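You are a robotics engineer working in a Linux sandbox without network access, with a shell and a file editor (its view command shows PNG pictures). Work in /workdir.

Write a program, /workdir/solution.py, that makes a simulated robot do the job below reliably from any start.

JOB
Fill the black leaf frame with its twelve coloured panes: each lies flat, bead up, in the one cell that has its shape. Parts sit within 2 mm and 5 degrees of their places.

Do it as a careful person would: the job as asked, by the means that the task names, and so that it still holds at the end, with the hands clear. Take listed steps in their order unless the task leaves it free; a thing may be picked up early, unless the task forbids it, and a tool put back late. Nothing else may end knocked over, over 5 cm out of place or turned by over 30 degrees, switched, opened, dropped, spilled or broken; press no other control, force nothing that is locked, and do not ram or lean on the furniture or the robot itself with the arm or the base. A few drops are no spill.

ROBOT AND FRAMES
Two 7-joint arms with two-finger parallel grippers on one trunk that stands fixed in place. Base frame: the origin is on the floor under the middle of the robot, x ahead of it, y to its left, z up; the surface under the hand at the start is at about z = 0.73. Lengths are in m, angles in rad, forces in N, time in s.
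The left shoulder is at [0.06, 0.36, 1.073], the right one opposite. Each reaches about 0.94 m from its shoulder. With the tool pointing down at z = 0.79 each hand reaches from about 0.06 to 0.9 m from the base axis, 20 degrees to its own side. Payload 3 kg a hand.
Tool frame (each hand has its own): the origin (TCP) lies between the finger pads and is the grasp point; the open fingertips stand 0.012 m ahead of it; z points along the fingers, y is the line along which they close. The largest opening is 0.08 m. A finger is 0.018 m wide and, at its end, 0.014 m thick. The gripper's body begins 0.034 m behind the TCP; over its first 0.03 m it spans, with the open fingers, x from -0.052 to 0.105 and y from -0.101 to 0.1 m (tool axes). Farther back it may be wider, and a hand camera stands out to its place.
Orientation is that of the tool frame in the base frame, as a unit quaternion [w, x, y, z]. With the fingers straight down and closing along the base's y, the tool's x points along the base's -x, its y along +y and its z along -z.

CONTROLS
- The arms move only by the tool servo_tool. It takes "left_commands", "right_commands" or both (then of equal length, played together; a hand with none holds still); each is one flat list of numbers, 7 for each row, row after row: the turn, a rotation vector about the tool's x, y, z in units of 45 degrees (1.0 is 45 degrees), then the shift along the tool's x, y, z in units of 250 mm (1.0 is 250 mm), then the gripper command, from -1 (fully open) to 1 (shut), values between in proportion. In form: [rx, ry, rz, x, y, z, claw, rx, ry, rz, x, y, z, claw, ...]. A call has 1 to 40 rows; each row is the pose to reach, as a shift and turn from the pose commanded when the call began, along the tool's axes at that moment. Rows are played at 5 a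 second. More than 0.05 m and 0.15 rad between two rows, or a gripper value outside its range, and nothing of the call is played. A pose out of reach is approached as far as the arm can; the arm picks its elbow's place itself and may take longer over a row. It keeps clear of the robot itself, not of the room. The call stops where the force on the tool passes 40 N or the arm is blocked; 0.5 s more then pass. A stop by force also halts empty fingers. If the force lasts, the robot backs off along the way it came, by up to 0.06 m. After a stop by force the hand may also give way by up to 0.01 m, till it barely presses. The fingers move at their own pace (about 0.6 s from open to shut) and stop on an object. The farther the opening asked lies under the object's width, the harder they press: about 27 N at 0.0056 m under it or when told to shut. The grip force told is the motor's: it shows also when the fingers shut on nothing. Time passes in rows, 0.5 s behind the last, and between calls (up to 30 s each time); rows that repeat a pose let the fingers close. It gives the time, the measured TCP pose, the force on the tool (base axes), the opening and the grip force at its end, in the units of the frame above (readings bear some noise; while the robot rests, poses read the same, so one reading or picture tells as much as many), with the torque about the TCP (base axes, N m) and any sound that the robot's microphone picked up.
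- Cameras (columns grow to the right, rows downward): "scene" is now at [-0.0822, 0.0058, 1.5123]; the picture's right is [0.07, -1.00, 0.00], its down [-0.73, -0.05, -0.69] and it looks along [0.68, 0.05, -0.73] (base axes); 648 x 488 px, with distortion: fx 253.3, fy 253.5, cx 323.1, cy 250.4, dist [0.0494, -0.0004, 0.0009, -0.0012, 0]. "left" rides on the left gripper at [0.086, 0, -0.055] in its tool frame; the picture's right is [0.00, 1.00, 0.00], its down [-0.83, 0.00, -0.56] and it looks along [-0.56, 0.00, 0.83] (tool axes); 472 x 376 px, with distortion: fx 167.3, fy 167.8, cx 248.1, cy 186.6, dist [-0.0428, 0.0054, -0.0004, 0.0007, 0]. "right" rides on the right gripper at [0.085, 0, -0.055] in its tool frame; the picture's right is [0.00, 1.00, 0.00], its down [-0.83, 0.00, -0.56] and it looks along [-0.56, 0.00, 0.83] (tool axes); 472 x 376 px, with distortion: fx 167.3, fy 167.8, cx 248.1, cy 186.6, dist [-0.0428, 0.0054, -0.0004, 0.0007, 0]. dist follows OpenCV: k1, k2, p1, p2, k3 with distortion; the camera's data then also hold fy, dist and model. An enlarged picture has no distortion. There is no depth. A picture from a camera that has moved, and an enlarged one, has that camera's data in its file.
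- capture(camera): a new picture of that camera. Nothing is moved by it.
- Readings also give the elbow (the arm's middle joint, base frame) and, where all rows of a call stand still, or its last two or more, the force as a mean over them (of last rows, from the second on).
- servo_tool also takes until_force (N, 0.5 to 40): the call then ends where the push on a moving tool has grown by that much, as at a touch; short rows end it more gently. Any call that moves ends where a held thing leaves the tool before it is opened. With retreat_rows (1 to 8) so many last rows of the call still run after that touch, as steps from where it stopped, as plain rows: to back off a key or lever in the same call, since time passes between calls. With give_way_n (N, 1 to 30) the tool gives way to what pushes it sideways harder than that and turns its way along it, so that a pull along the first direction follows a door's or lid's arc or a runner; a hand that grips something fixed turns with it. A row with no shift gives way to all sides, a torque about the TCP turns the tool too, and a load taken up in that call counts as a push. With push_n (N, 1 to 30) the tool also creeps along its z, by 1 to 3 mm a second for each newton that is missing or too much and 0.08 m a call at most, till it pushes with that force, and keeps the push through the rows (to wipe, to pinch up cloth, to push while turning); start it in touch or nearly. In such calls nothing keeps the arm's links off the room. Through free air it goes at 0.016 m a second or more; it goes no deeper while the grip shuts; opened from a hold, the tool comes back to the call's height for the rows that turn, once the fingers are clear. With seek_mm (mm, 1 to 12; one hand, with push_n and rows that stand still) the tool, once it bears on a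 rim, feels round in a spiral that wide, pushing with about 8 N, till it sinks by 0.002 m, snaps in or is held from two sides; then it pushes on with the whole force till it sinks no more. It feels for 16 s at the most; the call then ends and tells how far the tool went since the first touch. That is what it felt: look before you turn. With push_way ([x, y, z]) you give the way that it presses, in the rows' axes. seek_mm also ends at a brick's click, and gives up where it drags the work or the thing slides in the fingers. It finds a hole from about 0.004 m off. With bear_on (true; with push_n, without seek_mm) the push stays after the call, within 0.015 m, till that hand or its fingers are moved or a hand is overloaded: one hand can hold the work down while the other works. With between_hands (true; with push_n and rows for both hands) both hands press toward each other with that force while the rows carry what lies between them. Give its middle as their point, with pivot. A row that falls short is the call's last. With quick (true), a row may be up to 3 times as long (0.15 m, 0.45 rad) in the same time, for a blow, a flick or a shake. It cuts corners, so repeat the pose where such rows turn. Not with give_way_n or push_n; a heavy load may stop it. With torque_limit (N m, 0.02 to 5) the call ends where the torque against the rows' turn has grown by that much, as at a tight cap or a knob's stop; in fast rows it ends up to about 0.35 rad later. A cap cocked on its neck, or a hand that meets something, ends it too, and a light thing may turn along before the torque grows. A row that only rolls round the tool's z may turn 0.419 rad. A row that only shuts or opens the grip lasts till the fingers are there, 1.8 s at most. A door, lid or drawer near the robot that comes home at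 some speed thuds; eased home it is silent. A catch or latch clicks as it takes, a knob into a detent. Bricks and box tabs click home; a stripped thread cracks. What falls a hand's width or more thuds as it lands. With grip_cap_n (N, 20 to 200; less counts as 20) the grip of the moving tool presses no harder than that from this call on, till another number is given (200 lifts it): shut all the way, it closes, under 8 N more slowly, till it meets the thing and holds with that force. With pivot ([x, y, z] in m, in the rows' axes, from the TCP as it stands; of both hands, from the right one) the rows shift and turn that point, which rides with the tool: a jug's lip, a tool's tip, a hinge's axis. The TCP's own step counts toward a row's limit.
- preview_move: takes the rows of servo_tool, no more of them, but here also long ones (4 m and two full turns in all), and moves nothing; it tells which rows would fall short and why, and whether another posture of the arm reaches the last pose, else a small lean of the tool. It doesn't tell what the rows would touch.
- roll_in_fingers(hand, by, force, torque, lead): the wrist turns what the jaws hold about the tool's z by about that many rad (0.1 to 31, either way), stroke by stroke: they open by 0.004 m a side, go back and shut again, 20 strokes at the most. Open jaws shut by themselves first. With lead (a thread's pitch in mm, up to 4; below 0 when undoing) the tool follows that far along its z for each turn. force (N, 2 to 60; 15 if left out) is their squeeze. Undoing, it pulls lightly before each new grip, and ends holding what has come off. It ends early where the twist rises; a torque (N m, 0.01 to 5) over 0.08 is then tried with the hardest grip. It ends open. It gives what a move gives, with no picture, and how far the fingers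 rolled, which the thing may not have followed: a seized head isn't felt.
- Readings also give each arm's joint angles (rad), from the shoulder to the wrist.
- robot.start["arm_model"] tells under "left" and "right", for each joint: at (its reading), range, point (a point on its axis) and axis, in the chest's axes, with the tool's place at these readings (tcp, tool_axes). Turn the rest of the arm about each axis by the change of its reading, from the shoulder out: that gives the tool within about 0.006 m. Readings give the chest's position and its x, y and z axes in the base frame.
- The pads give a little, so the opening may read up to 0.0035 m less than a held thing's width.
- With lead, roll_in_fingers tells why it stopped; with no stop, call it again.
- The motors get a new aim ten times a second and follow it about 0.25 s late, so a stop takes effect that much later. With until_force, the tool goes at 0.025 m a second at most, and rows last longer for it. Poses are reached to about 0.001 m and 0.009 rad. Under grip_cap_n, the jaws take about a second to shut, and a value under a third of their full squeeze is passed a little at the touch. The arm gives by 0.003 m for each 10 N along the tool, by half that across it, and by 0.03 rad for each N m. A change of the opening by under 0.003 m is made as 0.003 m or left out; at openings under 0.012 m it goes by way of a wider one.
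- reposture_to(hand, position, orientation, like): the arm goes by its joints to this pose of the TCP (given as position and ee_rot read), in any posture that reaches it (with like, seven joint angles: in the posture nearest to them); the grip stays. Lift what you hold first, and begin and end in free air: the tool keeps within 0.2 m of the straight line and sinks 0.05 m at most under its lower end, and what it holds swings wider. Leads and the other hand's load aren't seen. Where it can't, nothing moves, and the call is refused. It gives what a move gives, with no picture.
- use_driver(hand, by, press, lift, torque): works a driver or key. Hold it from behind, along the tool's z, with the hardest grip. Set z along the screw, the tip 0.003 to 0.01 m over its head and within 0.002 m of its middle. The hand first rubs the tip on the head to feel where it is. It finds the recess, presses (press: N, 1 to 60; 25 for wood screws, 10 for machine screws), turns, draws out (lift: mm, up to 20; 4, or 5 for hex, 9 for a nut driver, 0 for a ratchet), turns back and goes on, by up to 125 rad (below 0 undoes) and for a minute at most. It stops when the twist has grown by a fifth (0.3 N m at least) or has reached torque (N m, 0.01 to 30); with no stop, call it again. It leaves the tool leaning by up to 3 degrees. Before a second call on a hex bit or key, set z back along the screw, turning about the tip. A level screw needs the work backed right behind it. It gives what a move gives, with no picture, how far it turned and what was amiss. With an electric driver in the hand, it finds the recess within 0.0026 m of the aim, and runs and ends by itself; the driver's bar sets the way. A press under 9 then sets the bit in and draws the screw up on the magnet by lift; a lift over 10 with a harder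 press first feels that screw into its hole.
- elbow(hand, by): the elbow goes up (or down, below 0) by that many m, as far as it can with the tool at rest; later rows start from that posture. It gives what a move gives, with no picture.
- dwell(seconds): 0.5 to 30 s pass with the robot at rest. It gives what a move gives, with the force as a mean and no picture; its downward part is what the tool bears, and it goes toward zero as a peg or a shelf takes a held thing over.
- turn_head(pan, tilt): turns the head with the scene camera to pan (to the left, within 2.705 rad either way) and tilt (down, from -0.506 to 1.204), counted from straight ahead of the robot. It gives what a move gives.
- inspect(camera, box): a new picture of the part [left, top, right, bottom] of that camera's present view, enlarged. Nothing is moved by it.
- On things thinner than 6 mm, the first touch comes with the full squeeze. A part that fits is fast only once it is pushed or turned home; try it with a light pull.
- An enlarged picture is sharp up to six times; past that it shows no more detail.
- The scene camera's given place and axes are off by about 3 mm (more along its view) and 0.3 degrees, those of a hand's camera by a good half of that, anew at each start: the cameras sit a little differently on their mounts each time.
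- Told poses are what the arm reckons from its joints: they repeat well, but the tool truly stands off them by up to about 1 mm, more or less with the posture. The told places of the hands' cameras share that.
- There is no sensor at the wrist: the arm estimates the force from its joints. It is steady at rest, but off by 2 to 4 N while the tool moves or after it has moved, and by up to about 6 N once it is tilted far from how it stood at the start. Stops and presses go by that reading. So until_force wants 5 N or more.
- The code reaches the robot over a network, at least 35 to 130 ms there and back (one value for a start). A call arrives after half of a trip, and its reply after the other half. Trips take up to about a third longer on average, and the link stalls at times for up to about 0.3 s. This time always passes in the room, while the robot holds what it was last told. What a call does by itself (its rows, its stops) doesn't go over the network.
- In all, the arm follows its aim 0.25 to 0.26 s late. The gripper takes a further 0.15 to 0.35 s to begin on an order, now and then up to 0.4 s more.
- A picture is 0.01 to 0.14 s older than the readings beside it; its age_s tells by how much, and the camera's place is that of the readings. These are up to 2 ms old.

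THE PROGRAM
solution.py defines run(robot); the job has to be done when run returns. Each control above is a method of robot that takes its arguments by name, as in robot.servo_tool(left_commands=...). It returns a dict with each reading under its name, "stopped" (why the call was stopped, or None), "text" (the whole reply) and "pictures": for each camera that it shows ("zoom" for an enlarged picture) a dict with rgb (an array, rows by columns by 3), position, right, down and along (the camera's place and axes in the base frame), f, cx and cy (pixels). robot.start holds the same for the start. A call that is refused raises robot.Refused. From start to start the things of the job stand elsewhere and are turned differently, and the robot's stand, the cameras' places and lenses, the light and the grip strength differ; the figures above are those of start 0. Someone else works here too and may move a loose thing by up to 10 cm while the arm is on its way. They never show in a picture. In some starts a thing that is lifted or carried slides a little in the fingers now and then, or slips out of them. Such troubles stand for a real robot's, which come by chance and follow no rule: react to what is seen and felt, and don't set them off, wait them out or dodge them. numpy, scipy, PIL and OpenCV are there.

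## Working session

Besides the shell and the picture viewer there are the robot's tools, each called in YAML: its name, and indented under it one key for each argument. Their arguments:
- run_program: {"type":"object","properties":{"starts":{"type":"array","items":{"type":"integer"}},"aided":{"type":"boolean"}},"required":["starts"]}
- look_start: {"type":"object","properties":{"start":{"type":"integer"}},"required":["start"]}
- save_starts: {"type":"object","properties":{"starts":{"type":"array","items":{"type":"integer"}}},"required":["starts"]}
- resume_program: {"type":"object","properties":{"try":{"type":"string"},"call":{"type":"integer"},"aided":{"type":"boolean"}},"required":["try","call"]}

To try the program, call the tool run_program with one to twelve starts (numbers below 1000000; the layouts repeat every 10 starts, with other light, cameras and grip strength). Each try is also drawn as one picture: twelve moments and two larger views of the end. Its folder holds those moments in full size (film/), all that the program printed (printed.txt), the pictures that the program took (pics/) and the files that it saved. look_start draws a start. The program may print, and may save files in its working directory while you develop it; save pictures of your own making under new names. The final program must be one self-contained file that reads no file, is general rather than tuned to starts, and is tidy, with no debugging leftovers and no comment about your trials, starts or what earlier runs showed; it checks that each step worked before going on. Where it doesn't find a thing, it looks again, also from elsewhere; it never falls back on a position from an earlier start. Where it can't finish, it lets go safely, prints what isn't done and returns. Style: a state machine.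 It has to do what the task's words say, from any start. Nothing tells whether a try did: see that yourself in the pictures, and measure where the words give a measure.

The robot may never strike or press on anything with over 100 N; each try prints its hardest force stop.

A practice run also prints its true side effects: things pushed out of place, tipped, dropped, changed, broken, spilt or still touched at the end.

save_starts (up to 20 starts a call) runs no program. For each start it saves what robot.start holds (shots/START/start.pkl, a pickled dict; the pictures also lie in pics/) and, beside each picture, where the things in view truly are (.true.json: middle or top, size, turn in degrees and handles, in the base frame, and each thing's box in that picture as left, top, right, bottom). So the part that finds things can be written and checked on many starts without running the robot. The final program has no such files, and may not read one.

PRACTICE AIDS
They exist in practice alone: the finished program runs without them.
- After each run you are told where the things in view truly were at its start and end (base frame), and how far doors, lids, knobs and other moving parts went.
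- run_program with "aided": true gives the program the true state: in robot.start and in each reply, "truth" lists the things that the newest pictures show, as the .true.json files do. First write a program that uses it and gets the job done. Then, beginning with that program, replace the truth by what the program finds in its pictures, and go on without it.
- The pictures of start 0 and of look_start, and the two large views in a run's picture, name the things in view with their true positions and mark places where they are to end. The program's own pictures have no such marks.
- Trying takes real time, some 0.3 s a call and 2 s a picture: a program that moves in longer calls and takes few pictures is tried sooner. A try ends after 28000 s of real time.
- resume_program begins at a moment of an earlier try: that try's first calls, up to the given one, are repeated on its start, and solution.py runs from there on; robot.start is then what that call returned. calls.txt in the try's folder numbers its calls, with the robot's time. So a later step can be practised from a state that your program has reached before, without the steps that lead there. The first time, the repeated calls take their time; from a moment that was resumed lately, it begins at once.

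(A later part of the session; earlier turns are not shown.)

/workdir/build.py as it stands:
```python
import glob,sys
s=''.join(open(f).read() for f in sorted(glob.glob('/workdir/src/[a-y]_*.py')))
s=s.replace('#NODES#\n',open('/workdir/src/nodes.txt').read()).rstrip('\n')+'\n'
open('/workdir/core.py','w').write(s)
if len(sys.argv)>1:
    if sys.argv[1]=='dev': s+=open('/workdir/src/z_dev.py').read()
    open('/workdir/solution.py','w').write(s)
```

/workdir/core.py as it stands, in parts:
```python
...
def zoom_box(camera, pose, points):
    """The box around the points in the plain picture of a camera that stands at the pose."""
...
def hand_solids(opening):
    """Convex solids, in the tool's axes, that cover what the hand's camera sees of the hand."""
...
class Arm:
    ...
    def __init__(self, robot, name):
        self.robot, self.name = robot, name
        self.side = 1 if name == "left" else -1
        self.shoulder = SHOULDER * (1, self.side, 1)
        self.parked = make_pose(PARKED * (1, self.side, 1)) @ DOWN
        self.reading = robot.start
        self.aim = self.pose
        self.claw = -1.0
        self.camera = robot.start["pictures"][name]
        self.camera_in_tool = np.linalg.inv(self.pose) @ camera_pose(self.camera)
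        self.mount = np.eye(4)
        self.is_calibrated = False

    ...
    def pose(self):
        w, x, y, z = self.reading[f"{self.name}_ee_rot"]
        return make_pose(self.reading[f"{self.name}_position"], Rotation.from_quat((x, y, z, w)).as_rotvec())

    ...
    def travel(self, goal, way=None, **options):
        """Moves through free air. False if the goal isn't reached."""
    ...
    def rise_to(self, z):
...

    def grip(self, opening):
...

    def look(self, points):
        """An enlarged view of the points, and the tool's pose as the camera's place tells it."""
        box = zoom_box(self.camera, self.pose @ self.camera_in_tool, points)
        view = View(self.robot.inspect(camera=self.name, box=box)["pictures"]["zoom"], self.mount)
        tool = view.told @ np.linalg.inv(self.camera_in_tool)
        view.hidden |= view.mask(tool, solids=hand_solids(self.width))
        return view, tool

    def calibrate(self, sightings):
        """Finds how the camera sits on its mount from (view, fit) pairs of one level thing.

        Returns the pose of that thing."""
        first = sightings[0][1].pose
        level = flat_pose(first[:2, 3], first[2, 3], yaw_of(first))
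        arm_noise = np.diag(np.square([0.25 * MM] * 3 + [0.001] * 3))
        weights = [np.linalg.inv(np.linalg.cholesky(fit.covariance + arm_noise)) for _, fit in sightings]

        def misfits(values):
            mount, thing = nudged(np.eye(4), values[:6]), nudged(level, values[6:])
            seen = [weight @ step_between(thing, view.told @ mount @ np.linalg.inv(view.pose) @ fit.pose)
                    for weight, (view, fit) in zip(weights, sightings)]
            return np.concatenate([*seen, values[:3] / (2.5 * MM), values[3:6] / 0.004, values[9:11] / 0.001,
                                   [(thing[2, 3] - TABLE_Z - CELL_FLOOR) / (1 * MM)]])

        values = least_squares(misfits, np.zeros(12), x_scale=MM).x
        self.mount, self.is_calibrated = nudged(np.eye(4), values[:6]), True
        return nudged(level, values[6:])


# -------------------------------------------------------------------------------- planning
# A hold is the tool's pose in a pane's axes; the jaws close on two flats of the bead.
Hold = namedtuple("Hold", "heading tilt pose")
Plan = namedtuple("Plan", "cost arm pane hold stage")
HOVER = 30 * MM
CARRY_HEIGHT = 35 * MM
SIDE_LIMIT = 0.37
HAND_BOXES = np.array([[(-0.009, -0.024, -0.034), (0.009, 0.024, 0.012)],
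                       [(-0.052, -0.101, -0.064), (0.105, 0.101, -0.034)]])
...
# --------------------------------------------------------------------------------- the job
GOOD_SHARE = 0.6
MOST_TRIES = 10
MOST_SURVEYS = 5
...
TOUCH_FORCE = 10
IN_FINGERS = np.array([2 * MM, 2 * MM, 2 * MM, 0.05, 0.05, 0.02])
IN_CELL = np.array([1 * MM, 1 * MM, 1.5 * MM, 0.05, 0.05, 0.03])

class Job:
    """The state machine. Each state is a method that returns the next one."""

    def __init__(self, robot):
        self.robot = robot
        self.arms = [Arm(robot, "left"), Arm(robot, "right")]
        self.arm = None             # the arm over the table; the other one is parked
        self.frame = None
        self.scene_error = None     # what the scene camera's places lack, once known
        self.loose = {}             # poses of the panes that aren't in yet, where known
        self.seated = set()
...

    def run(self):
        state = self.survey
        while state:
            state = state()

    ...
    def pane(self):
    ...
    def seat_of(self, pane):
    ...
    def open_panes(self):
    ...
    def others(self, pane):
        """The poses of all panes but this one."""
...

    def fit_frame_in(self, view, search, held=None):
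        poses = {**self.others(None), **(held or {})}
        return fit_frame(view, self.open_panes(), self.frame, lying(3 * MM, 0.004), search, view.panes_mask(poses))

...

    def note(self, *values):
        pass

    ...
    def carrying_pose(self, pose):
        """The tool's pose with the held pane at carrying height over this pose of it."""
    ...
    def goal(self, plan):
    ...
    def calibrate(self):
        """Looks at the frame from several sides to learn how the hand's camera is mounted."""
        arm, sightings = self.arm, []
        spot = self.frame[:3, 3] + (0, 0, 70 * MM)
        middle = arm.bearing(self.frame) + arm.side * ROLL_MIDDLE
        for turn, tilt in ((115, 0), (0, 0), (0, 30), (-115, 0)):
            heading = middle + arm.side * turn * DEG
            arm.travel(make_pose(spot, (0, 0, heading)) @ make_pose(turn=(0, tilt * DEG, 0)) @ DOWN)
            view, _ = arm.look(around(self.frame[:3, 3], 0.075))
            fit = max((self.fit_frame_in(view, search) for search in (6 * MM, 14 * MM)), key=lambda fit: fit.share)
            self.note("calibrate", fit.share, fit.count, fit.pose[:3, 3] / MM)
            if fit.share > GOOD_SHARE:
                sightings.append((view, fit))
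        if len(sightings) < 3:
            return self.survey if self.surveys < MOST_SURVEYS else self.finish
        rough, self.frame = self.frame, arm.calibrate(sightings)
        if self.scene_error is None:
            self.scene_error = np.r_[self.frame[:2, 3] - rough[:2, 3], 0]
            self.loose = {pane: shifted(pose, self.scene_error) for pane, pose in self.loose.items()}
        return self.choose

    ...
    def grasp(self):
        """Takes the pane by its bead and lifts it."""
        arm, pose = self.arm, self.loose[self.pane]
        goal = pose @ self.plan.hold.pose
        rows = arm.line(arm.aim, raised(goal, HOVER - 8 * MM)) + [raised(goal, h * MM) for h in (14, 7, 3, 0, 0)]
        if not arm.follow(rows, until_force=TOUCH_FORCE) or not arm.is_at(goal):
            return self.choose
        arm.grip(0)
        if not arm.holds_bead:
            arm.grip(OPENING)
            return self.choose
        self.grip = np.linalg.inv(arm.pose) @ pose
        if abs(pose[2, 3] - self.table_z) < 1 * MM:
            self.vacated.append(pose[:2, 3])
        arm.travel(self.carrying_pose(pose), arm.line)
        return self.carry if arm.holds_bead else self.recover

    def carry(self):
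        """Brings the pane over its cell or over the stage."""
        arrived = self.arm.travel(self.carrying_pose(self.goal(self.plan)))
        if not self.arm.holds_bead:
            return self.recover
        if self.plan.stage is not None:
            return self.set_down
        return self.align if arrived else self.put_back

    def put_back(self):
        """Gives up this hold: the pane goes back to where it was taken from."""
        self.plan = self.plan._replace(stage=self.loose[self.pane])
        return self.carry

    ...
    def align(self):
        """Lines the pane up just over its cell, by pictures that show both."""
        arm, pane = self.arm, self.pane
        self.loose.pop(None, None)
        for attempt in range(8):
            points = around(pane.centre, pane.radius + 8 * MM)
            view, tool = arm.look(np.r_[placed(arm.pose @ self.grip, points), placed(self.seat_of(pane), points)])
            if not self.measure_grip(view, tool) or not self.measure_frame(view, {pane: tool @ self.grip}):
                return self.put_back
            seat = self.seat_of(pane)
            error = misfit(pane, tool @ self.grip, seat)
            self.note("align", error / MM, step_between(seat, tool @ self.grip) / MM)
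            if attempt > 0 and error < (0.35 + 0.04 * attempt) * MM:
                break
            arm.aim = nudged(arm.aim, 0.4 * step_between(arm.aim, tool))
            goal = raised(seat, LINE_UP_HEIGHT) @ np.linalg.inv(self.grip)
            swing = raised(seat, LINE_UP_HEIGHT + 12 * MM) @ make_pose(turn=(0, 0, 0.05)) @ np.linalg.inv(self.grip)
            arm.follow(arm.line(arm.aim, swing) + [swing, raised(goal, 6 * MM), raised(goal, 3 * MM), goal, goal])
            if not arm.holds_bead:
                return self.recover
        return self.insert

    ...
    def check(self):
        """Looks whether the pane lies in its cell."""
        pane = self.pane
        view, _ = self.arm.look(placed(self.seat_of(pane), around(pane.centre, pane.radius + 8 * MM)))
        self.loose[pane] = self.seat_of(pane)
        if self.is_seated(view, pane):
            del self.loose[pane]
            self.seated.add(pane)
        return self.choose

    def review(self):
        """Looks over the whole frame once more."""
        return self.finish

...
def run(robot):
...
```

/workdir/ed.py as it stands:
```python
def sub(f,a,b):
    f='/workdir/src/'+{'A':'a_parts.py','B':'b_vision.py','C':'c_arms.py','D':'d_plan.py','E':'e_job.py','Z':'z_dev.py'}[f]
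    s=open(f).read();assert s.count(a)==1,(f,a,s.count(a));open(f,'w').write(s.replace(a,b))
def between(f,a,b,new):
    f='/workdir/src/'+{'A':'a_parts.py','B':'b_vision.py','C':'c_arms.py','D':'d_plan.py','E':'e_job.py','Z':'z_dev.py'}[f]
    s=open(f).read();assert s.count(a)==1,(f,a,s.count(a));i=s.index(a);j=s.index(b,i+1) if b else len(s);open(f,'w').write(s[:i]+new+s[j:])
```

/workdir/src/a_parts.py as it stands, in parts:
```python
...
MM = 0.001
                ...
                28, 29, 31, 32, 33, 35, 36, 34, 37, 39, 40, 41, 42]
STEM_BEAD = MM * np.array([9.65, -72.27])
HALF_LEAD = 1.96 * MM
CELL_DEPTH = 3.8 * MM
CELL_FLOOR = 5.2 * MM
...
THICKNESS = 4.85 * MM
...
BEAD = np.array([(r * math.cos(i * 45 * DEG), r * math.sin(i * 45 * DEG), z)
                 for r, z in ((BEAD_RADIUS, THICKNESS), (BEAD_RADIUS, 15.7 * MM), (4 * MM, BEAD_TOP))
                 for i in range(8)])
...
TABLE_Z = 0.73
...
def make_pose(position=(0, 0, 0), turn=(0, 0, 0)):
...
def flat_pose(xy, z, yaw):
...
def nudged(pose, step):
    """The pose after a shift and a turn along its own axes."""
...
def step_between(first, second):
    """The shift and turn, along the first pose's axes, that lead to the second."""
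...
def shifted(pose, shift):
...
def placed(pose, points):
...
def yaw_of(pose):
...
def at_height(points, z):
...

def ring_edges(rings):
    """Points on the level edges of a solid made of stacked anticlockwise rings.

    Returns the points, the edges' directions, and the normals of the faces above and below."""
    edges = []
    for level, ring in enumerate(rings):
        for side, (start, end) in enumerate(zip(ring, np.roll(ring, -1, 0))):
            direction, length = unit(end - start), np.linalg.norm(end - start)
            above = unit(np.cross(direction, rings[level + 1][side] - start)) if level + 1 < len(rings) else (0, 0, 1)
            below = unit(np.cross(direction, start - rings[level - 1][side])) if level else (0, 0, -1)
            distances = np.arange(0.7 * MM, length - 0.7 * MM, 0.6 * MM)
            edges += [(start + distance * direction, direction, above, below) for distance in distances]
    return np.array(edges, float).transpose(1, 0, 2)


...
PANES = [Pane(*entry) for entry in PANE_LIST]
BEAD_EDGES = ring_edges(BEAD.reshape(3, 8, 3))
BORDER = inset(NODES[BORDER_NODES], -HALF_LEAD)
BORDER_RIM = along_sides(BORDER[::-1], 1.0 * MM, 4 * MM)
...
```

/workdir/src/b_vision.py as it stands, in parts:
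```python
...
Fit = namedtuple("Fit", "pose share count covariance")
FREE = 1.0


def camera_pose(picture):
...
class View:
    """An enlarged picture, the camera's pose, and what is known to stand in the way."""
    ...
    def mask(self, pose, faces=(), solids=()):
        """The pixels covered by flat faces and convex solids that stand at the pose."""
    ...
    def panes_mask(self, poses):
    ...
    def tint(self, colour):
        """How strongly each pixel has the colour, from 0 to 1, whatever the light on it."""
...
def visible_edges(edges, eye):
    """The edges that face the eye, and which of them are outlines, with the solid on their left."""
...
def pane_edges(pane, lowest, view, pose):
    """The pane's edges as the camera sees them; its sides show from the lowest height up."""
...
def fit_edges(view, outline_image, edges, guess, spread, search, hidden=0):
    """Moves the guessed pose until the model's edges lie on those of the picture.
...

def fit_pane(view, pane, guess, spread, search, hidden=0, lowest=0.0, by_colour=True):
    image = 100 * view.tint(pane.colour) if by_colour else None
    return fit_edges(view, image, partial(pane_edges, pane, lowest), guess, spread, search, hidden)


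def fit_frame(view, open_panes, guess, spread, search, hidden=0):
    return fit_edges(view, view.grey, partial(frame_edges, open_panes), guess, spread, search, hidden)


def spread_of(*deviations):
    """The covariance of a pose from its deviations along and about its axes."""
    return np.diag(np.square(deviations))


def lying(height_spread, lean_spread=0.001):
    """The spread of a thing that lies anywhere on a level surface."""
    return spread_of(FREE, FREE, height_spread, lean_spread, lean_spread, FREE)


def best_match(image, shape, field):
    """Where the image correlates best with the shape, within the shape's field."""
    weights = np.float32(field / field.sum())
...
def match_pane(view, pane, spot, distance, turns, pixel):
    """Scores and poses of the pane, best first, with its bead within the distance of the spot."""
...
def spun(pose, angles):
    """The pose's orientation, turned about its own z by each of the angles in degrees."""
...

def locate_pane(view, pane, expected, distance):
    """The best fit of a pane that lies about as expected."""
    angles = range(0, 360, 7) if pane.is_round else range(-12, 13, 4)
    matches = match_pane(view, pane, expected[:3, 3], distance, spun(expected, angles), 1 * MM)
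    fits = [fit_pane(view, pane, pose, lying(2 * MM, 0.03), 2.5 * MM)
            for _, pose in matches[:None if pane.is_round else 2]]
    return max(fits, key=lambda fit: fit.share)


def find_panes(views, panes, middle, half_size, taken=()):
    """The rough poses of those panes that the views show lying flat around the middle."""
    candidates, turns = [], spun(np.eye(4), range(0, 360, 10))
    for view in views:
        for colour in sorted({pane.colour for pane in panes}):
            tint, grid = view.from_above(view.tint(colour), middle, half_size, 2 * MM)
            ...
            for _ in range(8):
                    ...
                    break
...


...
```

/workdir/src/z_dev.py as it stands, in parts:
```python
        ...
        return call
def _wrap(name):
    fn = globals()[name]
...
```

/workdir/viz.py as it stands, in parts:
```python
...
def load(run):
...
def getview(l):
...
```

```bash
cd /workdir && python - <<'EOF'
from ed import *
sub('A','np.array([9.65, -72.27])','np.array([10.45, -74.75])')
sub('A','BEAD_EDGES = ring_edges(BEAD.reshape(3, 8, 3))\n','BEAD_EDGES = ring_edges(BEAD.reshape(3, 8, 3), first=1)\n')
sub('A','def ring_edges(rings):','def ring_edges(rings, first=0):')
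sub('A','    for level, ring in enumerate(rings):','    for level, ring in list(enumerate(rings))[first:]:')
between('B','def fit_pane(','def fit_frame(','''def fit_pane(view, pane, guess, spread, search, hidden=0, lowest=0.0, by_colour=True):
    image = 100 * view.tint(pane.colour) if by_colour else None
    return fit_edges(view, image, partial(pane_edges, pane, lowest), guess, spread, search, hidden)


def best_of(fits):
    return max(fits, key=lambda fit: fit.share * min(1.0, fit.count / 60))


def improved(view, pane, fit, spread, doubt, restarts):
    """The best fit from starts scattered round this one by the doubt, a covariance."""
    random = np.random.default_rng(0)
    for _ in range(restarts):
        if fit.share > SURE_SHARE:
            break
        start = nudged(fit.pose, random.multivariate_normal(np.zeros(6), doubt))
        fit = best_of([fit, fit_pane(view, pane, start, spread, 1.5 * MM, by_colour=False)])
    return fit


''')
sub('B','FREE = 1.0\n','FREE = 1.0\nGOOD_SHARE, SURE_SHARE = 0.65, 0.85\n')
between('B','def locate_pane(','def find_panes(','''def locate_pane(view, pane, expected, distance):
    """The best fit of a pane that lies about as expected."""
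    angles = range(0, 360, 7) if pane.is_round else range(-12, 13, 4)
    matches = match_pane(view, pane, expected[:3, 3], distance, spun(expected, angles), 1 * MM)
    spread = lying(2 * MM, 0.02)
    fit = best_of([fit_pane(view, pane, pose, spread, 2.5 * MM, by_colour=by_colour)
                   for _, pose in matches[:None if pane.is_round else 2] for by_colour in (True, False)])
    return improved(view, pane, fit, spread, spread_of(1.5 * MM, 1.5 * MM, 1.5 * MM, 0.01, 0.01, 0.02), 25)


''')
sub('E','GOOD_SHARE = 0.6\n','')
EOF
python build.py; cat > t11.py <<'EOF'
from viz import *
import time
np.set_printoptions(suppress=True,precision=2,linewidth=150)
L=load('008_start0');acc={};t0=time.time();sh=[]
for i,l in enumerate(L):
    if l['state']!='approach':continue
    k=l['pane'];p=PANES[k]
    v,tool=getview(l);f=locate_pane(v,p,l['loose'][k],.02);sh.append(f'{i}/{k}:{f.share:.2f}')
    if f.share<.8: continue
    def plate(view,pose):
        a=pane_edges(p,0,view,pose);m=a[0][:,2]<9*MM
        return [x[m] for x in a]
    def bead(view,pose): return visible_edges(BEAD_EDGES,placed(np.linalg.inv(pose),view.eye))
    f=fit_edges(v,None,plate,f.pose,lying(.002,.001),0)
    b=fit_edges(v,None,bead,f.pose,spread_of(.003,.003,1e-5,1e-4,1e-4,.2),.001)
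    if b.share>.7: acc.setdefault(k,[]).append(np.r_[step_between(f.pose,b.pose)[:2]*1000,f.pose[2,3]*1000])
print(time.time()-t0,' '.join(sh))
for k in sorted(acc): print(k,len(acc[k]),np.median(acc[k],0),np.std(acc[k],0))
EOF
python t11.py
```

```text
9.345852375030518 6/9:0.94 11/9:0.94 16/10:0.98 23/8:0.90 27/8:0.93 30/8:0.90 33/8:0.89 36/8:0.88 39/8:0.89 42/8:0.88 45/8:0.90 48/8:0.88 51/8:0.89 54/0:0.95 59/2:0.98 65/6:0.98 66/6:0.97 70/11:0.94 98/4:0.95 108/1:0.96 115/1:0.95 116/1:0.86 119/1:0.95 122/1:0.96 125/1:0.96 128/1:0.96 131/1:0.96 134/1:0.97 137/5:0.98 138/5:0.98 141/5:0.97 142/5:0.98 145/5:0.97 146/5:0.98 147/5:0.98 150/5:0.98 151/5:0.98 154/5:0.97 155/7:0.85 158/7:0.86 161/7:0.91 164/7:0.94 167/7:0.90 170/7:0.93 173/7:0.89 176/7:0.96 179/7:0.96 182/7:0.96 185/3:0.94 187/3:0.97 190/3:0.96 193/3:0.96 196/3:0.96 199/3:0.96 202/3:0.97 205/3:0.97 208/3:0.97 211/3:0.97
0 1 [ -0.05  -0.06 731.06] [0. 0. 0.]
1 9 [  0.     0.02 732.48] [0.14 0.02 0.57]
2 1 [ -0.01   0.01 731.32] [0. 0. 0.]
3 10 [ -0.01  -0.07 730.59] [0.06 0.02 0.11]
4 1 [  0.17  -0.02 731.35] [0. 0. 0.]
5 10 [ -0.17  -0.04 730.68] [0.02 0.02 0.11]
6 2 [  0.06  -0.01 730.86] [0.03 0.   0.09]
7 10 [  0.03  -0.18 731.56] [0.01 0.01 0.35]
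8 8 [  0.07   0.15 731.37] [0.01 0.02 0.13]
9 2 [  0.08   0.05 730.99] [0.01 0.01 0.04]
10 1 [  0.02  -0.07 730.96] [0. 0. 0.]
11 1 [ -0.09   0.12 731.05] [0. 0. 0.]
```

```bash
cd /workdir && python - <<'EOF'
from ed import *
sub('C','''        self.reading = robot.start
        self.aim''','''        self.reading = robot.start
        self.reading_error = np.zeros(3)
        self.aim''')
sub('C','''        return make_pose(self.reading[f"{self.name}_position"], Rotation.from_quat((x, y, z, w)).as_rotvec())''',
'''        return make_pose(self.reading[f"{self.name}_position"] + self.reading_error,
                         Rotation.from_quat((x, y, z, w)).as_rotvec())''')
between('C','    def look(self','    def calibrate(','''    def look(self, points):
        """An enlarged view of the points, and the tool's pose as the camera's place tells it.

        The hand has to be free: the aim, as reckoned here, is drawn towards that pose."""
        box = zoom_box(self.camera, self.pose @ self.camera_in_tool, points)
        view = View(self.robot.inspect(camera=self.name, box=box)["pictures"]["zoom"], self.mount)
        tool = view.told @ np.linalg.inv(self.camera_in_tool)
        view.hidden |= view.mask(tool, solids=hand_solids(self.width))
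        if self.is_calibrated:
            self.aim = nudged(self.aim, 0.5 * step_between(self.aim, tool))
        return view, tool

''')
between('C','    def calibrate(',None,'''    def calibrate(self, sightings):
        """Finds how the camera sits on the hand, and what the position readings lack.

        sightings: (tool pose as read, view, fit) of one level thing. Returns that thing's pose."""
        first = sightings[0][2].pose
        level = flat_pose(first[:2, 3], first[2, 3], yaw_of(first))
        arm_noise = spread_of(*[0.25 * MM] * 3, *[0.001] * 3)
        weights = [np.linalg.inv(np.linalg.cholesky(fit.covariance + arm_noise)) for _, _, fit in sightings]

        def misfits(values):
            mount, thing = nudged(np.eye(4), values[:6]), nudged(level, values[6:])
            seen = [weight @ step_between(thing, view.told @ mount @ np.linalg.inv(view.pose) @ fit.pose)
                    for weight, (_, view, fit) in zip(weights, sightings)]
            return np.concatenate([*seen, values[:3] / (2.5 * MM), values[3:6] / 0.004, values[9:11] / 0.001,
                                   [(thing[2, 3] - TABLE_Z - CELL_FLOOR) / (1 * MM)]])

        def gaps(values):
            told = [view.told[:3, 3] - placed(tool, values[:3]) - values[3:] for tool, view, _ in sightings]
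            return np.concatenate([*told, 0.3 * values[3:]]) / MM

        values = least_squares(misfits, np.zeros(12), x_scale=MM).x
        places = least_squares(gaps, np.zeros(6), x_scale=MM).x
        self.mount, self.is_calibrated = nudged(np.eye(4), values[:6]), True
        self.camera_in_tool[:3, 3], self.reading_error = places[:3], places[3:]
        self.aim = shifted(self.aim, self.reading_error)
        return nudged(level, values[6:])


''')
sub('E','sightings.append((view, fit))','sightings.append((arm.pose, view, fit))')
sub('E','''        if self.scene_error is None:
            self.scene''','''        self.note("mount", step_between(np.eye(4), arm.mount) / MM, arm.camera_in_tool[:3, 3] / MM, arm.reading_error / MM, self.frame[:3, 3] / MM)
        if self.scene_error is None:
            self.scene''')
between('E','IN_FINGERS =','\n\nclass Job','''# How far a pane's pose may be off: as held and after sliding (both in the tool's axes), and in its cell.
HELD = spread_of(0.3 * MM, 0.4 * MM, 0.3 * MM, 0.005, 0.006, 0.01)
SLID = spread_of(2.5 * MM, 0.5 * MM, 2.5 * MM, 0.01, 0.1, 0.02)
IN_CELL = spread_of(1 * MM, 1 * MM, 1.5 * MM, 0.05, 0.05, 0.03)
''')
between('E','    def fit_frame_in(','    def note(','''    def fit_frame_in(self, view, searches, held=None):
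        hidden = view.panes_mask({**self.loose, **(held or {})})
        hidden |= view.mask(np.eye(4), solids=[placed(self.seat_of(pane), BEAD) for pane in self.seated])
        return best_of([fit_frame(view, self.open_panes(), self.frame, lying(1 * MM, 0.002), search, hidden)
                        for search in searches])

    def measure_frame(self, view, held=None):
        fit = self.fit_frame_in(view, (1 * MM, 2.5 * MM, 7 * MM), held)
        self.note("  frame", fit.share, fit.count, step_between(self.frame, fit.pose) / MM, np.sqrt(np.diag(fit.covariance))[:3] / MM)
        if fit.share > GOOD_SHARE:
            self.frame = fit.pose
        return fit.share > GOOD_SHARE

    def measure_grip(self, view, tool):
        pane, guess, axes = self.pane, tool @ self.grip, np.kron(np.eye(2), self.grip[:3, :3])
        held, slid = axes.T @ HELD @ axes, axes.T @ SLID @ axes
        fit = fit_pane(view, pane, guess, held, 0.8 * MM, by_colour=False)
        if fit.share < SURE_SHARE:
            moved = best_of([fit, fit_pane(view, pane, guess, slid, 4 * MM)])
            moved = improved(view, pane, moved, slid, slid, 60)
            self.note("  slid?", fit.share, moved.share)
            fit = moved if moved.share > fit.share + 0.06 else fit
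        self.note("  grip", fit.share, fit.count, (np.linalg.inv(tool) @ fit.pose)[:3, 3] / MM, axes @ step_between(guess, fit.pose) / MM)
        if fit.share > GOOD_SHARE:
            self.grip = np.linalg.inv(tool) @ fit.pose
        return fit.share > GOOD_SHARE

    def is_seated(self, view, pane):
        """Whether the pane's top is seen where it is when the pane lies in its cell."""
        seat, top = self.seat_of(pane), at_height(pane.outline, THICKNESS)
        beads = view.mask(np.eye(4), solids=[placed(pose, BEAD) for pose in self.others(pane).values()])
        fit = best_of([fit_pane(view, pane, seat, IN_CELL, search, beads, CELL_DEPTH - 0.5 * MM, by_colour)
                       for search, by_colour in ((1 * MM, False), (2 * MM, True))])
        eye = placed(np.linalg.inv(seat), view.eye)
        rays = placed(np.linalg.inv(seat) @ fit.pose, top) - eye
        offset = np.linalg.norm(eye + rays * (THICKNESS - eye[2]) / rays[:, 2:] - top, axis=1).max()
        self.note("seated", PANES.index(pane), fit.share, fit.count, offset / MM)
        return fit.share > 0.5 and offset < 2.2 * MM

''')
sub('E','''max((self.fit_frame_in(view, search) for search in (6 * MM, 14 * MM)), key=lambda fit: fit.share)''','self.fit_frame_in(view, (6 * MM, 14 * MM))')
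sub('E','''        self.grip = np.linalg.inv(arm.pose) @ pose
''','''        self.grip = np.linalg.inv(arm.pose) @ pose
        self.grip[1, 3] = 0
''')
sub('E','''        arm.travel(self.carrying_pose(pose), arm.line)
        return self.carry if arm.holds_bead else self.recover
''','''        return self.carry
''')
between('E','    def carry(self)','    def put_back','''    def carry(self):
        """Lifts the pane over the other beads and brings it over its cell or over the stage."""
        arm = self.arm
        arrived = (arm.rise_to(self.carrying_pose(arm.pose @ self.grip)[2, 3]) and arm.holds_bead
                   and arm.travel(self.carrying_pose(self.goal(self.plan))))
        if not arm.holds_bead:
            return self.recover
        if self.plan.stage is not None:
            return self.set_down
        return self.align if arrived else self.put_back

''')
sub('E','''        self.loose.pop(None, None)
''','')
sub('E','''            arm.aim = nudged(arm.aim, 0.4 * step_between(arm.aim, tool))
''','')
sub('E','''        self.loose[pane] = self.seat_of(pane)
        if self.is_seated(view, pane):
            del self.loose[pane]
            self.seated.add(pane)
''','''        del self.loose[pane]
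        self.seated.add(pane)
        self.measure_frame(view)
        if not self.is_seated(view, pane):
            self.seated.remove(pane)
            self.loose[pane] = self.seat_of(pane)
''')
between('Z','def _wrap(','def run(','')
EOF
python build.py dev && python -c "import solution"
```

```text
(no output)
```

run_program:
  starts: [0]
  aided: true

```text
start 0: the program ran to its end; ended at 227 s after 187 calls; force stops 0; side effects: none; picture: runs/009_start0/film.png
truly, at the start (base frame, m): leaf pane middle [0.533, -0.236, 0.739], turned -11.0 degrees; leaf pane middle [0.715, 0.188, 0.739], turned -173.0 degrees; leaf pane middle [0.701, -0.254, 0.739], turned 141.0 degrees; leaf pane middle [0.872, 0.282, 0.739], turned 135.0 degrees; leaf pane middle [0.841, -0.162, 0.739], turned -102.0 degrees; leaf pane middle [0.682, 0.254, 0.739], turned 85.0 degrees; leaf pane middle [0.695, -0.175, 0.739], turned 38.0 degrees; leaf pane middle [0.845, 0.191, 0.739], turned 32.0 degrees; leaf pane middle [0.528, 0.147, 0.739], turned 112.0 degrees; leaf pane middle [0.484, -0.074, 0.739], turned -82.0 degrees; leaf pane middle [0.599, 0.175, 0.739], turned 68.0 degrees; leaf pane middle [0.795, -0.256, 0.74], turned 71.0 degrees; leaf frame middle [0.71, 0.009, 0.736], turned -90.0 degrees; large silicone mat middle [0.71, 0.01, 0.731], turned -90.0 degrees; letter s block middle [0.675, 0.385, 0.742], turned -65.0 degrees; letter n block middle [0.61, 0.445, 0.742], turned -165.0 degrees
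truly, at the end (base frame, m): leaf pane middle [0.655, -0.04, 0.745], turned -90.0 degrees; leaf pane middle [0.715, 0.188, 0.739], turned -173.0 degrees; leaf pane middle [0.723, -0.049, 0.745], turned -90.0 degrees; leaf pane middle [0.872, 0.282, 0.739], turned 135.0 degrees; leaf pane middle [0.761, -0.007, 0.745], turned -90.0 degrees; leaf pane middle [0.682, 0.254, 0.739], turned 85.0 degrees; leaf pane middle [0.73, 0.059, 0.745], turned -90.0 degrees; leaf pane middle [0.845, 0.191, 0.739], turned 32.0 degrees; leaf pane middle [0.679, 0.062, 0.745], turned -90.0 degrees; leaf pane middle [0.652, 0.058, 0.745], turned -90.0 degrees; leaf pane middle [0.681, 0.01, 0.745], turned -90.0 degrees; leaf pane middle [0.623, 0.003, 0.745], turned -90.0 degrees; brass lock middle [0.6, 0.535, 0.741], turned -75.0 degrees; letter n block middle [0.61, 0.445, 0.742], turned -165.0 degrees; iron chase middle [0.69, 0.61, 0.742], turned -90.0 degrees; letter s block middle [0.675, 0.385, 0.742], turned -65.0 degrees
Not done: the yellow right lower pane isn't in its cell.
Not done: the red right upper pane isn't in its cell.
Not done: the red left tip pane isn't in its cell.
Not done: the orange left middle pane isn't in its cell.
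{'survey': 1, 'approach': 8, 'insert': 8, 'check': 8}
```

```bash
cd /workdir; grep -v "pic " runs/009_start0/log.txt | head -120 | cut -c1-120
```

```text
survey call 0 t 0
choose call 4 t 6.70
calibrate call 5 t 6.70
   calibrate 0.98 1521 [681.94 9.72 736.39]
   calibrate 1.00 1423 [679.78 9.43 736.46]
   calibrate 1.00 1171 [680.21 9.77 736.24]
   calibrate 0.96 1547 [680.77 7.90 736.19]
   mount [-1.23 -0.76 0.50 -0.75 0.88 -0.72] [85.13 -0.23 -55.02] [0.70 -0.94 -0.77] [680.94 8.99 735.61]
choose call 13 t 39.80
approach call 14 t 39.80 pane 9 right h 248 tilt 0 cost 0.04 
   look 0.95 348 [1.08 -3.94 -0.48 -2.19 2.01 -37.65]
grasp call 16 t 42.40
carry call 18 t 46.30
align call 20 t 49.80
     grip 0.92 222 [-0.37 -0.17 19.18] [-0.02 -0.17 0.48 1.83 6.68 -1.02]
     frame 0.93 477 [-0.43 -0.64 -0.45 0.60 0.30 0.10] [0.04 0.06 0.10]
   align 0.63 [0.61 -0.19 29.81 6.28 -4.53 1.67]
     grip 0.92 222 [-0.44 -0.14 19.26] [-0.07 0.03 0.08 0.05 1.55 -0.09]
     frame 0.93 322 [-0.37 0.07 -0.49 0.13 0.30 -0.49] [0.03 0.07 0.10]
   align 0.54 [0.21 0.56 6.62 2.25 3.48 -1.76]
     grip 0.92 223 [-0.51 -0.08 19.36] [-0.06 0.06 0.11 -1.64 3.32 -2.07]
     frame 0.94 319 [-0.04 -0.08 0.01 -0.22 0.16 0.05] [0.02 0.06 0.09]
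   align 0.68 [-0.63 -0.19 6.08 1.24 -5.63 5.74]
     grip 0.90 218 [-0.49 -0.07 19.38] [0.02 0.01 0.02 -1.08 1.31 -1.72]
     frame 0.93 316 [0.41 -0.10 -0.21 0.40 -0.24 -0.04] [0.03 0.07 0.10]
   align 0.10 [-0.18 0.01 5.88 -2.17 1.67 -0.55]
insert call 27 t 55.80
   insert 0.40 [1.60 -0.40 0.60]
   floor 0.50 [1.50 -0.60 0.20]
check call 31 t 60.80
     frame 0.95 302 [-0.51 0.15 0.53 0.02 0.24 0.71] [0.02 0.06 0.10]
   seated 9 0.78 287 0.38
choose call 32 t 60.80
approach call 33 t 60.80 pane 10 right h 68 tilt 0 cost 0.08 
   look 0.98 316 [0.51 4.08 -0.19 0.51 -1.06 -33.66]
grasp call 35 t 63.00
carry call 37 t 69.80
align call 39 t 76.30
     grip 0.95 162 [0.25 -0.01 19.24] [-0.25 -0.01 1.03 -1.04 5.85 -2.04]
     frame 0.98 398 [1.04 1.13 0.05 -0.94 -1.12 -0.27] [0.03 0.06 0.08]
   align 1.12 [-1.10 -0.21 28.41 -2.88 5.38 6.34]
     grip 0.88 153 [0.32 -0.01 19.21] [0.06 -0.00 -0.04 0.62 2.41 0.16]
     frame 0.98 183 [-0.25 -0.19 -0.31 0.33 -0.45 0.18] [0.02 0.04 0.04]
   align 0.25 [-0.10 -0.23 6.59 -0.45 2.72 1.81]
insert call 42 t 78.20
   insert 0.17 [1.50 0.30 0.90]
   floor -0.43 [2.30 -0.70 0.70]
check call 46 t 83.00
     frame 0.99 186 [0.05 -0.07 0.47 -0.06 -0.05 0.10] [0.02 0.04 0.05]
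   seated 10 0.81 263 0.17
choose call 47 t 83.00
   preview short right hand would fall short: row 30, 31, 32, 33, 34, 35, 36, 37 (row 30: joint 7 at its end (1 is at th
approach call 49 t 83.00 pane 0 right h 112 tilt 0 cost 0.08 
   look 0.94 379 [-1.82 -3.48 -0.29 -0.12 -2.56 -28.70]
grasp call 51 t 88.30
carry call 53 t 92.20
align call 55 t 96.70
     grip 0.87 232 [1.05 -0.26 19.38] [0.32 -0.26 0.67 0.98 2.23 1.66]
     frame 0.95 435 [0.98 -0.73 -0.20 -0.02 -0.02 -0.63] [0.04 0.06 0.06]
   align 0.94 [-1.11 0.01 28.70 -5.52 -2.82 -1.31]
     grip 0.92 245 [1.08 -0.26 19.42] [0.03 -0.00 0.03 0.06 3.64 0.22]
     frame 0.97 198 [-0.20 0.17 -0.22 -0.00 0.47 -0.45] [0.03 0.07 0.05]
   align 0.46 [0.30 0.23 6.78 -3.17 -3.97 5.72]
     grip 0.94 250 [1.06 -0.25 19.43] [-0.02 0.00 0.02 -0.38 0.08 -0.31]
     frame 0.98 205 [-0.12 -0.28 -0.21 0.13 0.13 0.32] [0.03 0.07 0.05]
   align 0.21 [0.16 0.18 5.96 -3.62 -4.03 0.08]
insert call 60 t 100.50
   insert 0.27 [1.50 -2.00 0.20]
   floor 0.07 [1.80 -3.30 0.60]
check call 64 t 105.40
     frame 0.98 258 [0.18 0.44 0.37 -0.68 -0.66 0.18] [0.04 0.10 0.10]
   seated 0 0.74 295 0.56
choose call 65 t 105.40
approach call 66 t 105.40 pane 2 right h 292 tilt 0 cost 0.10 
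   look 0.98 487 [-1.92 3.14 -0.12 2.75 -0.17 19.05]
grasp call 68 t 108.30
carry call 70 t 112.10
align call 72 t 118.00
     slid? 0.20 0.96
     grip 0.96 368 [0.70 0.06 19.09] [0.73 0.06 0.74 0.82 6.70 -2.16]
     frame 0.97 703 [0.47 0.71 0.02 -0.70 0.14 -0.45] [0.04 0.06 0.07]
   align 0.51 [-0.27 0.22 28.71 7.93 1.81 -4.09]
     grip 0.88 341 [0.68 0.01 19.03] [-0.02 -0.06 -0.06 0.21 -2.58 1.37]
     frame 0.98 424 [-0.21 -0.06 -0.26 0.25 0.34 0.14] [0.04 0.06 0.06]
   align 0.58 [0.59 0.16 6.57 -2.83 0.57 0.81]
     grip 0.92 354 [0.64 0.03 19.06] [-0.04 0.03 0.03 -0.05 -0.48 -0.07]
     frame 0.98 428 [0.23 0.17 -0.04 0.05 0.05 -0.08] [0.04 0.06 0.06]
   align 0.18 [-0.16 0.04 6.13 -1.42 0.26 -1.11]
insert call 77 t 122.00
   insert 0.26 [1.60 -3.00 1.80]
   floor -0.04 [1.20 -1.40 1.00]
check call 81 t 126.80
     frame 0.98 508 [-0.16 -0.23 0.15 0.39 0.27 0.84] [0.04 0.06 0.09]
   seated 2 0.74 367 0.29
choose call 82 t 126.80
   preview short right hand would fall short: row 17, 18, 19, 20, 21, 22, 23, 24 (row 17: joint 7 at its end (1 is at th
   preview short right hand would fall short: row 14, 15, 16, 17, 18, 19, 20, 21, 22, 23, 24, 25, 26, 27, 28, 29, 30, 31
approach call 85 t 126.80 pane 8 right h 292 tilt 0 cost 0.10 
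   look 0.88 280 [2.16 2.41 -0.20 -0.65 2.61 27.54]
grasp call 87 t 132.70
carry call 89 t 136.50
align call 91 t 143.20
     grip 0.88 138 [-0.04 -0.22 19.17] [0.27 -0.22 0.74 -4.57 4.85 -1.98]
     frame 0.93 299 [-1.91 -0.86 0.15 -0.12 -0.63 -1.00] [0.04 0.07 0.08]
   align 2.33 [2.32 1.42 29.11 8.20 1.59 2.52]
     grip 0.89 140 [-0.03 -0.20 19.16] [0.01 0.02 -0.02 -4.35 1.16 -1.66]
     frame 0.97 198 [-0.12 0.39 -0.11 -0.77 -1.29 1.79] [0.03 0.06 0.07]
   align 0.55 [0.20 -0.46 6.66 4.90 -1.19 2.58]
     grip 0.86 135 [-0.15 -0.20 19.27] [-0.12 0.00 0.11 -1.56 -1.01 -2.04]
     frame 0.97 192 [-0.13 -0.08 -0.02 -0.77 -0.40 0.75] [0.03 0.06 0.07]
   align 0.27 [-0.14 -0.17 6.53 -3.01 -1.88 6.85]
insert call 96 t 147.00
   insert -0.12 [0.20 -1.00 3.10]
   floor -0.02 [0.20 -1.10 3.30]
check call 100 t 151.80
     frame 0.93 174 [0.45 0.09 0.38 -0.58 0.46 -0.28] [0.03 0.06 0.09]
   seated 8 0.64 203 0.37
choose call 101 t 151.80
   preview short right hand would fall short: row 17, 18, 19, 20, 21, 22, 23, 24 (row 17: joint 7 at its end (1 is at th
   preview short right hand would fall short: row 14, 15, 16, 17, 18, 19, 20, 21, 22, 23, 24, 25, 26, 27, 28, 29, 30, 31
```

```bash
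cd /workdir && ls && wc -l src/*.py && tail -n 40 runs/009_start0/log.txt | cut -c1-220
```

```text
ba_bead.py
ba_frame.py
ba_pane.py
ba_pane2.py
beads0.pkl
build.py
cells0.pkl
core.py
ed.py
geo_util.py
lib0.py
m.png
m2.png
mont.py
panes0.pkl
pics
runs
shots
show.py
skel0.pkl
skel1.pkl
solution.py
src
start0
t1.py
t10.py
t11.py
t2.py
t3.py
t4.py
t5.py
t6.py
t7.py
t8.py
t9.py
t_fine.py
t_fine2.py
t_fine3.py
t_survey.py
viz.py
  207 src/a_parts.py
  322 src/b_vision.py
  187 src/c_arms.py
   82 src/d_plan.py
  351 src/e_job.py
   58 src/z_dev.py
 1207 total
insert call 150 t 213.20
   insert -0.01 [1.40 -1.30 0.70]
   floor 0.49 [1.40 -1.50 0.50]
check call 154 t 218.10
   pic 43
     frame 1.00 468 [-0.05 0.07 0.58 -0.74 -0.08 0.06] [0.05 0.06 0.09]
   seated 6 0.72 329 0.65
choose call 155 t 218.10
   preview short left hand would fall short: row 16, 17, 18, 19, 20, 21 (row 16: the arm would meet the other arm; short by 0.034 m and 0.209 rad; no clear posture reaches the last pose from here; it does with the too
   preview short left hand would fall short: row 21, 22, 23, 24, 25, 26, 27, 28, 29 (row 21: the arm would meet the other arm; short by 0.016 m and 0.227 rad; no clear posture reaches the last pose from here)
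   preview short left hand would fall short: row 23, 24, 25, 26, 27, 28, 29, 30, 31, 32 (row 23: the arm would meet the other arm; short by 0.011 m and 0.175 rad; no clear posture reaches the last pose from here)
   preview short left hand would fall short: row 10, 11, 12, 13, 14, 15, 16, 17, 18, 19, 20, 21, 22, 23, 24, 25, 26, 27, 28, 29, 30, 31, 32, 33, 34, 35 (row 10: the arm would meet the other arm; short by 0.046 m and 0
   preview short left hand would fall short: row 19, 20, 21, 22, 23, 24 (row 19: the arm would meet the other arm; short by 0.033 m and 0.209 rad; no clear posture reaches the last pose from here)
   preview short left hand would fall short: row 16, 17, 18, 19, 20, 21 (row 16: the arm would meet the other arm; short by 0.037 m and 0.227 rad; no clear posture reaches the last pose from here; it does with the too
   preview short left hand would fall short: row 18, 19, 20, 21, 22 (row 18: the arm would meet the other arm; short by 0.029 m and 0.175 rad; no clear posture reaches the last pose from here; it does with the tool tu
   preview short left hand would fall short: row 16, 17, 18, 19, 20, 21, 22 (row 16: the arm would meet the other arm; short by 0.036 m and 0.122 rad; no clear posture reaches the last pose from here; it does with the
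   preview short left hand would fall short: row 21, 22, 23, 24, 25, 26, 27, 28, 29 (row 21: the arm would meet the other arm; short by 0.008 m and 0.105 rad; no clear posture reaches the last pose from here)
   preview short left hand would fall short: row 20, 21, 22, 23, 24, 25, 26, 27, 28, 29 (row 20: the arm would meet the other arm; short by 0.004 m and 0.052 rad; no clear posture reaches the last pose from here)
   preview short left hand would fall short: row 26, 27, 28, 29, 30, 31, 32, 33 (row 26: the arm would meet the other arm; short by 0.011 m and 0.175 rad; no clear posture reaches the last pose from here)
   preview short left hand would fall short: row 22, 23, 24, 25, 26, 27, 28, 29, 30, 31, 32, 33 (row 22: the arm would meet the other arm; short by 0.012 m and 0.192 rad; no clear posture reaches the last pose from he
   preview short left hand would fall short: row 10, 11, 12, 13, 14, 15, 16, 17, 18, 19, 20, 21, 22, 23, 24, 25, 26, 27, 28, 29, 30, 31, 32, 33, 34, 35 (row 10: the arm would meet the other arm; short by 0.052 m and 0
   preview short left hand would fall short: row 17, 18, 19, 20, 21, 22, 23, 24, 25, 26, 27, 28, 29, 30, 31, 32, 33, 34, 35 (row 17: the arm would meet the other arm; short by 0.006 m and 0.122 rad; no clear posture r
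   preview short left hand would fall short: row 17, 18, 19, 20, 21 (row 17: the arm would meet the other arm; short by 0.039 m and 0.244 rad; no clear posture reaches the last pose from here; it does with the tool tu
   preview short left hand would fall short: row 20, 21, 22, 23, 24, 25 (row 20: the arm would meet the other arm; short by 0.018 m and 0.105 rad; no clear posture reaches the last pose from here; it does with the too
   preview short left hand would fall short: row 21, 22, 23, 24, 25, 26, 27, 28 (row 21: the arm would meet the other arm; short by 0.003 m and 0.052 rad; no clear posture reaches the last pose from here)
   preview short left hand would fall short: row 20, 21, 22, 23, 24, 25 (row 20: the arm would meet the other arm; short by 0.039 m and 0.244 rad; no clear posture reaches the last pose from here; it does with the too
   preview short left hand would fall short: row 14, 15, 16, 17, 18, 19, 20, 21 (row 14: the arm would meet the other arm; short by 0.052 m and 0.07 rad; no clear posture reaches the last pose from here; it does with 
   preview short left hand would fall short: row 15, 16, 17, 20, 21, 22, 23, 24, 25, 26, 27, 28, 29, 30, 31, 32, 33, 34 (row 15: the arm would meet the other arm; short by 0.023 m and 0.122 rad; no clear posture reach
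   preview short left hand would fall short: row 20, 21, 22, 23, 24, 25, 26, 27, 28, 29 (row 20: the arm would meet the other arm; short by 0.007 m and 0.105 rad; no clear posture reaches the last pose from here)
   preview short left hand would fall short: row 18, 19, 20, 21, 22, 23, 24, 25, 26, 27, 28, 29, 30, 31, 32, 33, 34, 35 (row 18: the arm would meet the other arm; short by 0.005 m and 0.105 rad; no clear posture reach
   preview short left hand would fall short: row 10, 11, 12, 13, 14, 15, 16, 17, 18, 19, 20, 21, 22, 23, 24, 25, 26, 27, 28 (row 10: the arm would meet the other arm; short by 0.019 m and 0.035 rad; no clear posture r
   preview short left hand would fall short: row 14, 15, 16, 17, 18, 19, 20, 21, 22, 23, 24, 25, 26, 27, 28, 29, 30, 31, 32, 33, 34, 35 (row 14: the arm would meet the other arm; short by 0.005 m and 0.035 rad; no cle
   preview short left hand would fall short: row 20, 21, 22, 23, 24, 25, 26, 27, 28, 29, 30, 31, 32, 33, 34, 35, 36 (row 20: joint 1, 2 at its end (1 is at the shoulder); short by 0.007 m and 0.14 rad; no clear postur
   preview short left hand would fall short: row 12, 13, 14, 15, 16, 17, 18, 19, 20, 21 (row 12: the arm would meet the other arm; short by 0.037 m and 0.087 rad; no clear posture reaches the last pose from here)
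   preview short left hand would fall short: row 20, 21, 22, 23, 24, 25, 26, 27, 28, 29 (row 20: joint 1, 2 at its end (1 is at the shoulder); short by 0.003 m and 0.035 rad; no clear posture reaches the last pose fro
   preview short left hand would fall short: row 14, 15, 16, 17, 18, 19, 20, 21, 22, 23, 24, 25, 26, 27, 28, 29, 30, 31, 32, 33, 34, 35 (row 14: the arm would meet the other arm; short by 0.033 m and 0.175 rad; no cle
   preview short right hand would fall short: row 2, 3, 4, 5, 6, 7, 8, 9, 10, 11, 12, 13, 14, 15, 16, 17, 18, 19, 20, 21, 22, 23, 24, 25, 26 (row 2: the arm is stretched; short by 0.011 m and 0.314 rad; another postur
   preview short right hand would fall short: row 2, 3, 4, 5, 6, 7, 8, 9, 10, 11, 12, 13, 14, 15, 16, 17, 18, 19, 20, 21, 22, 23, 24, 25, 26, 27 (row 2: the arm is stretched; short by 0.005 m and 0.122 rad; another po
review call 185 t 218.10
finish call 185 t 218.10
```

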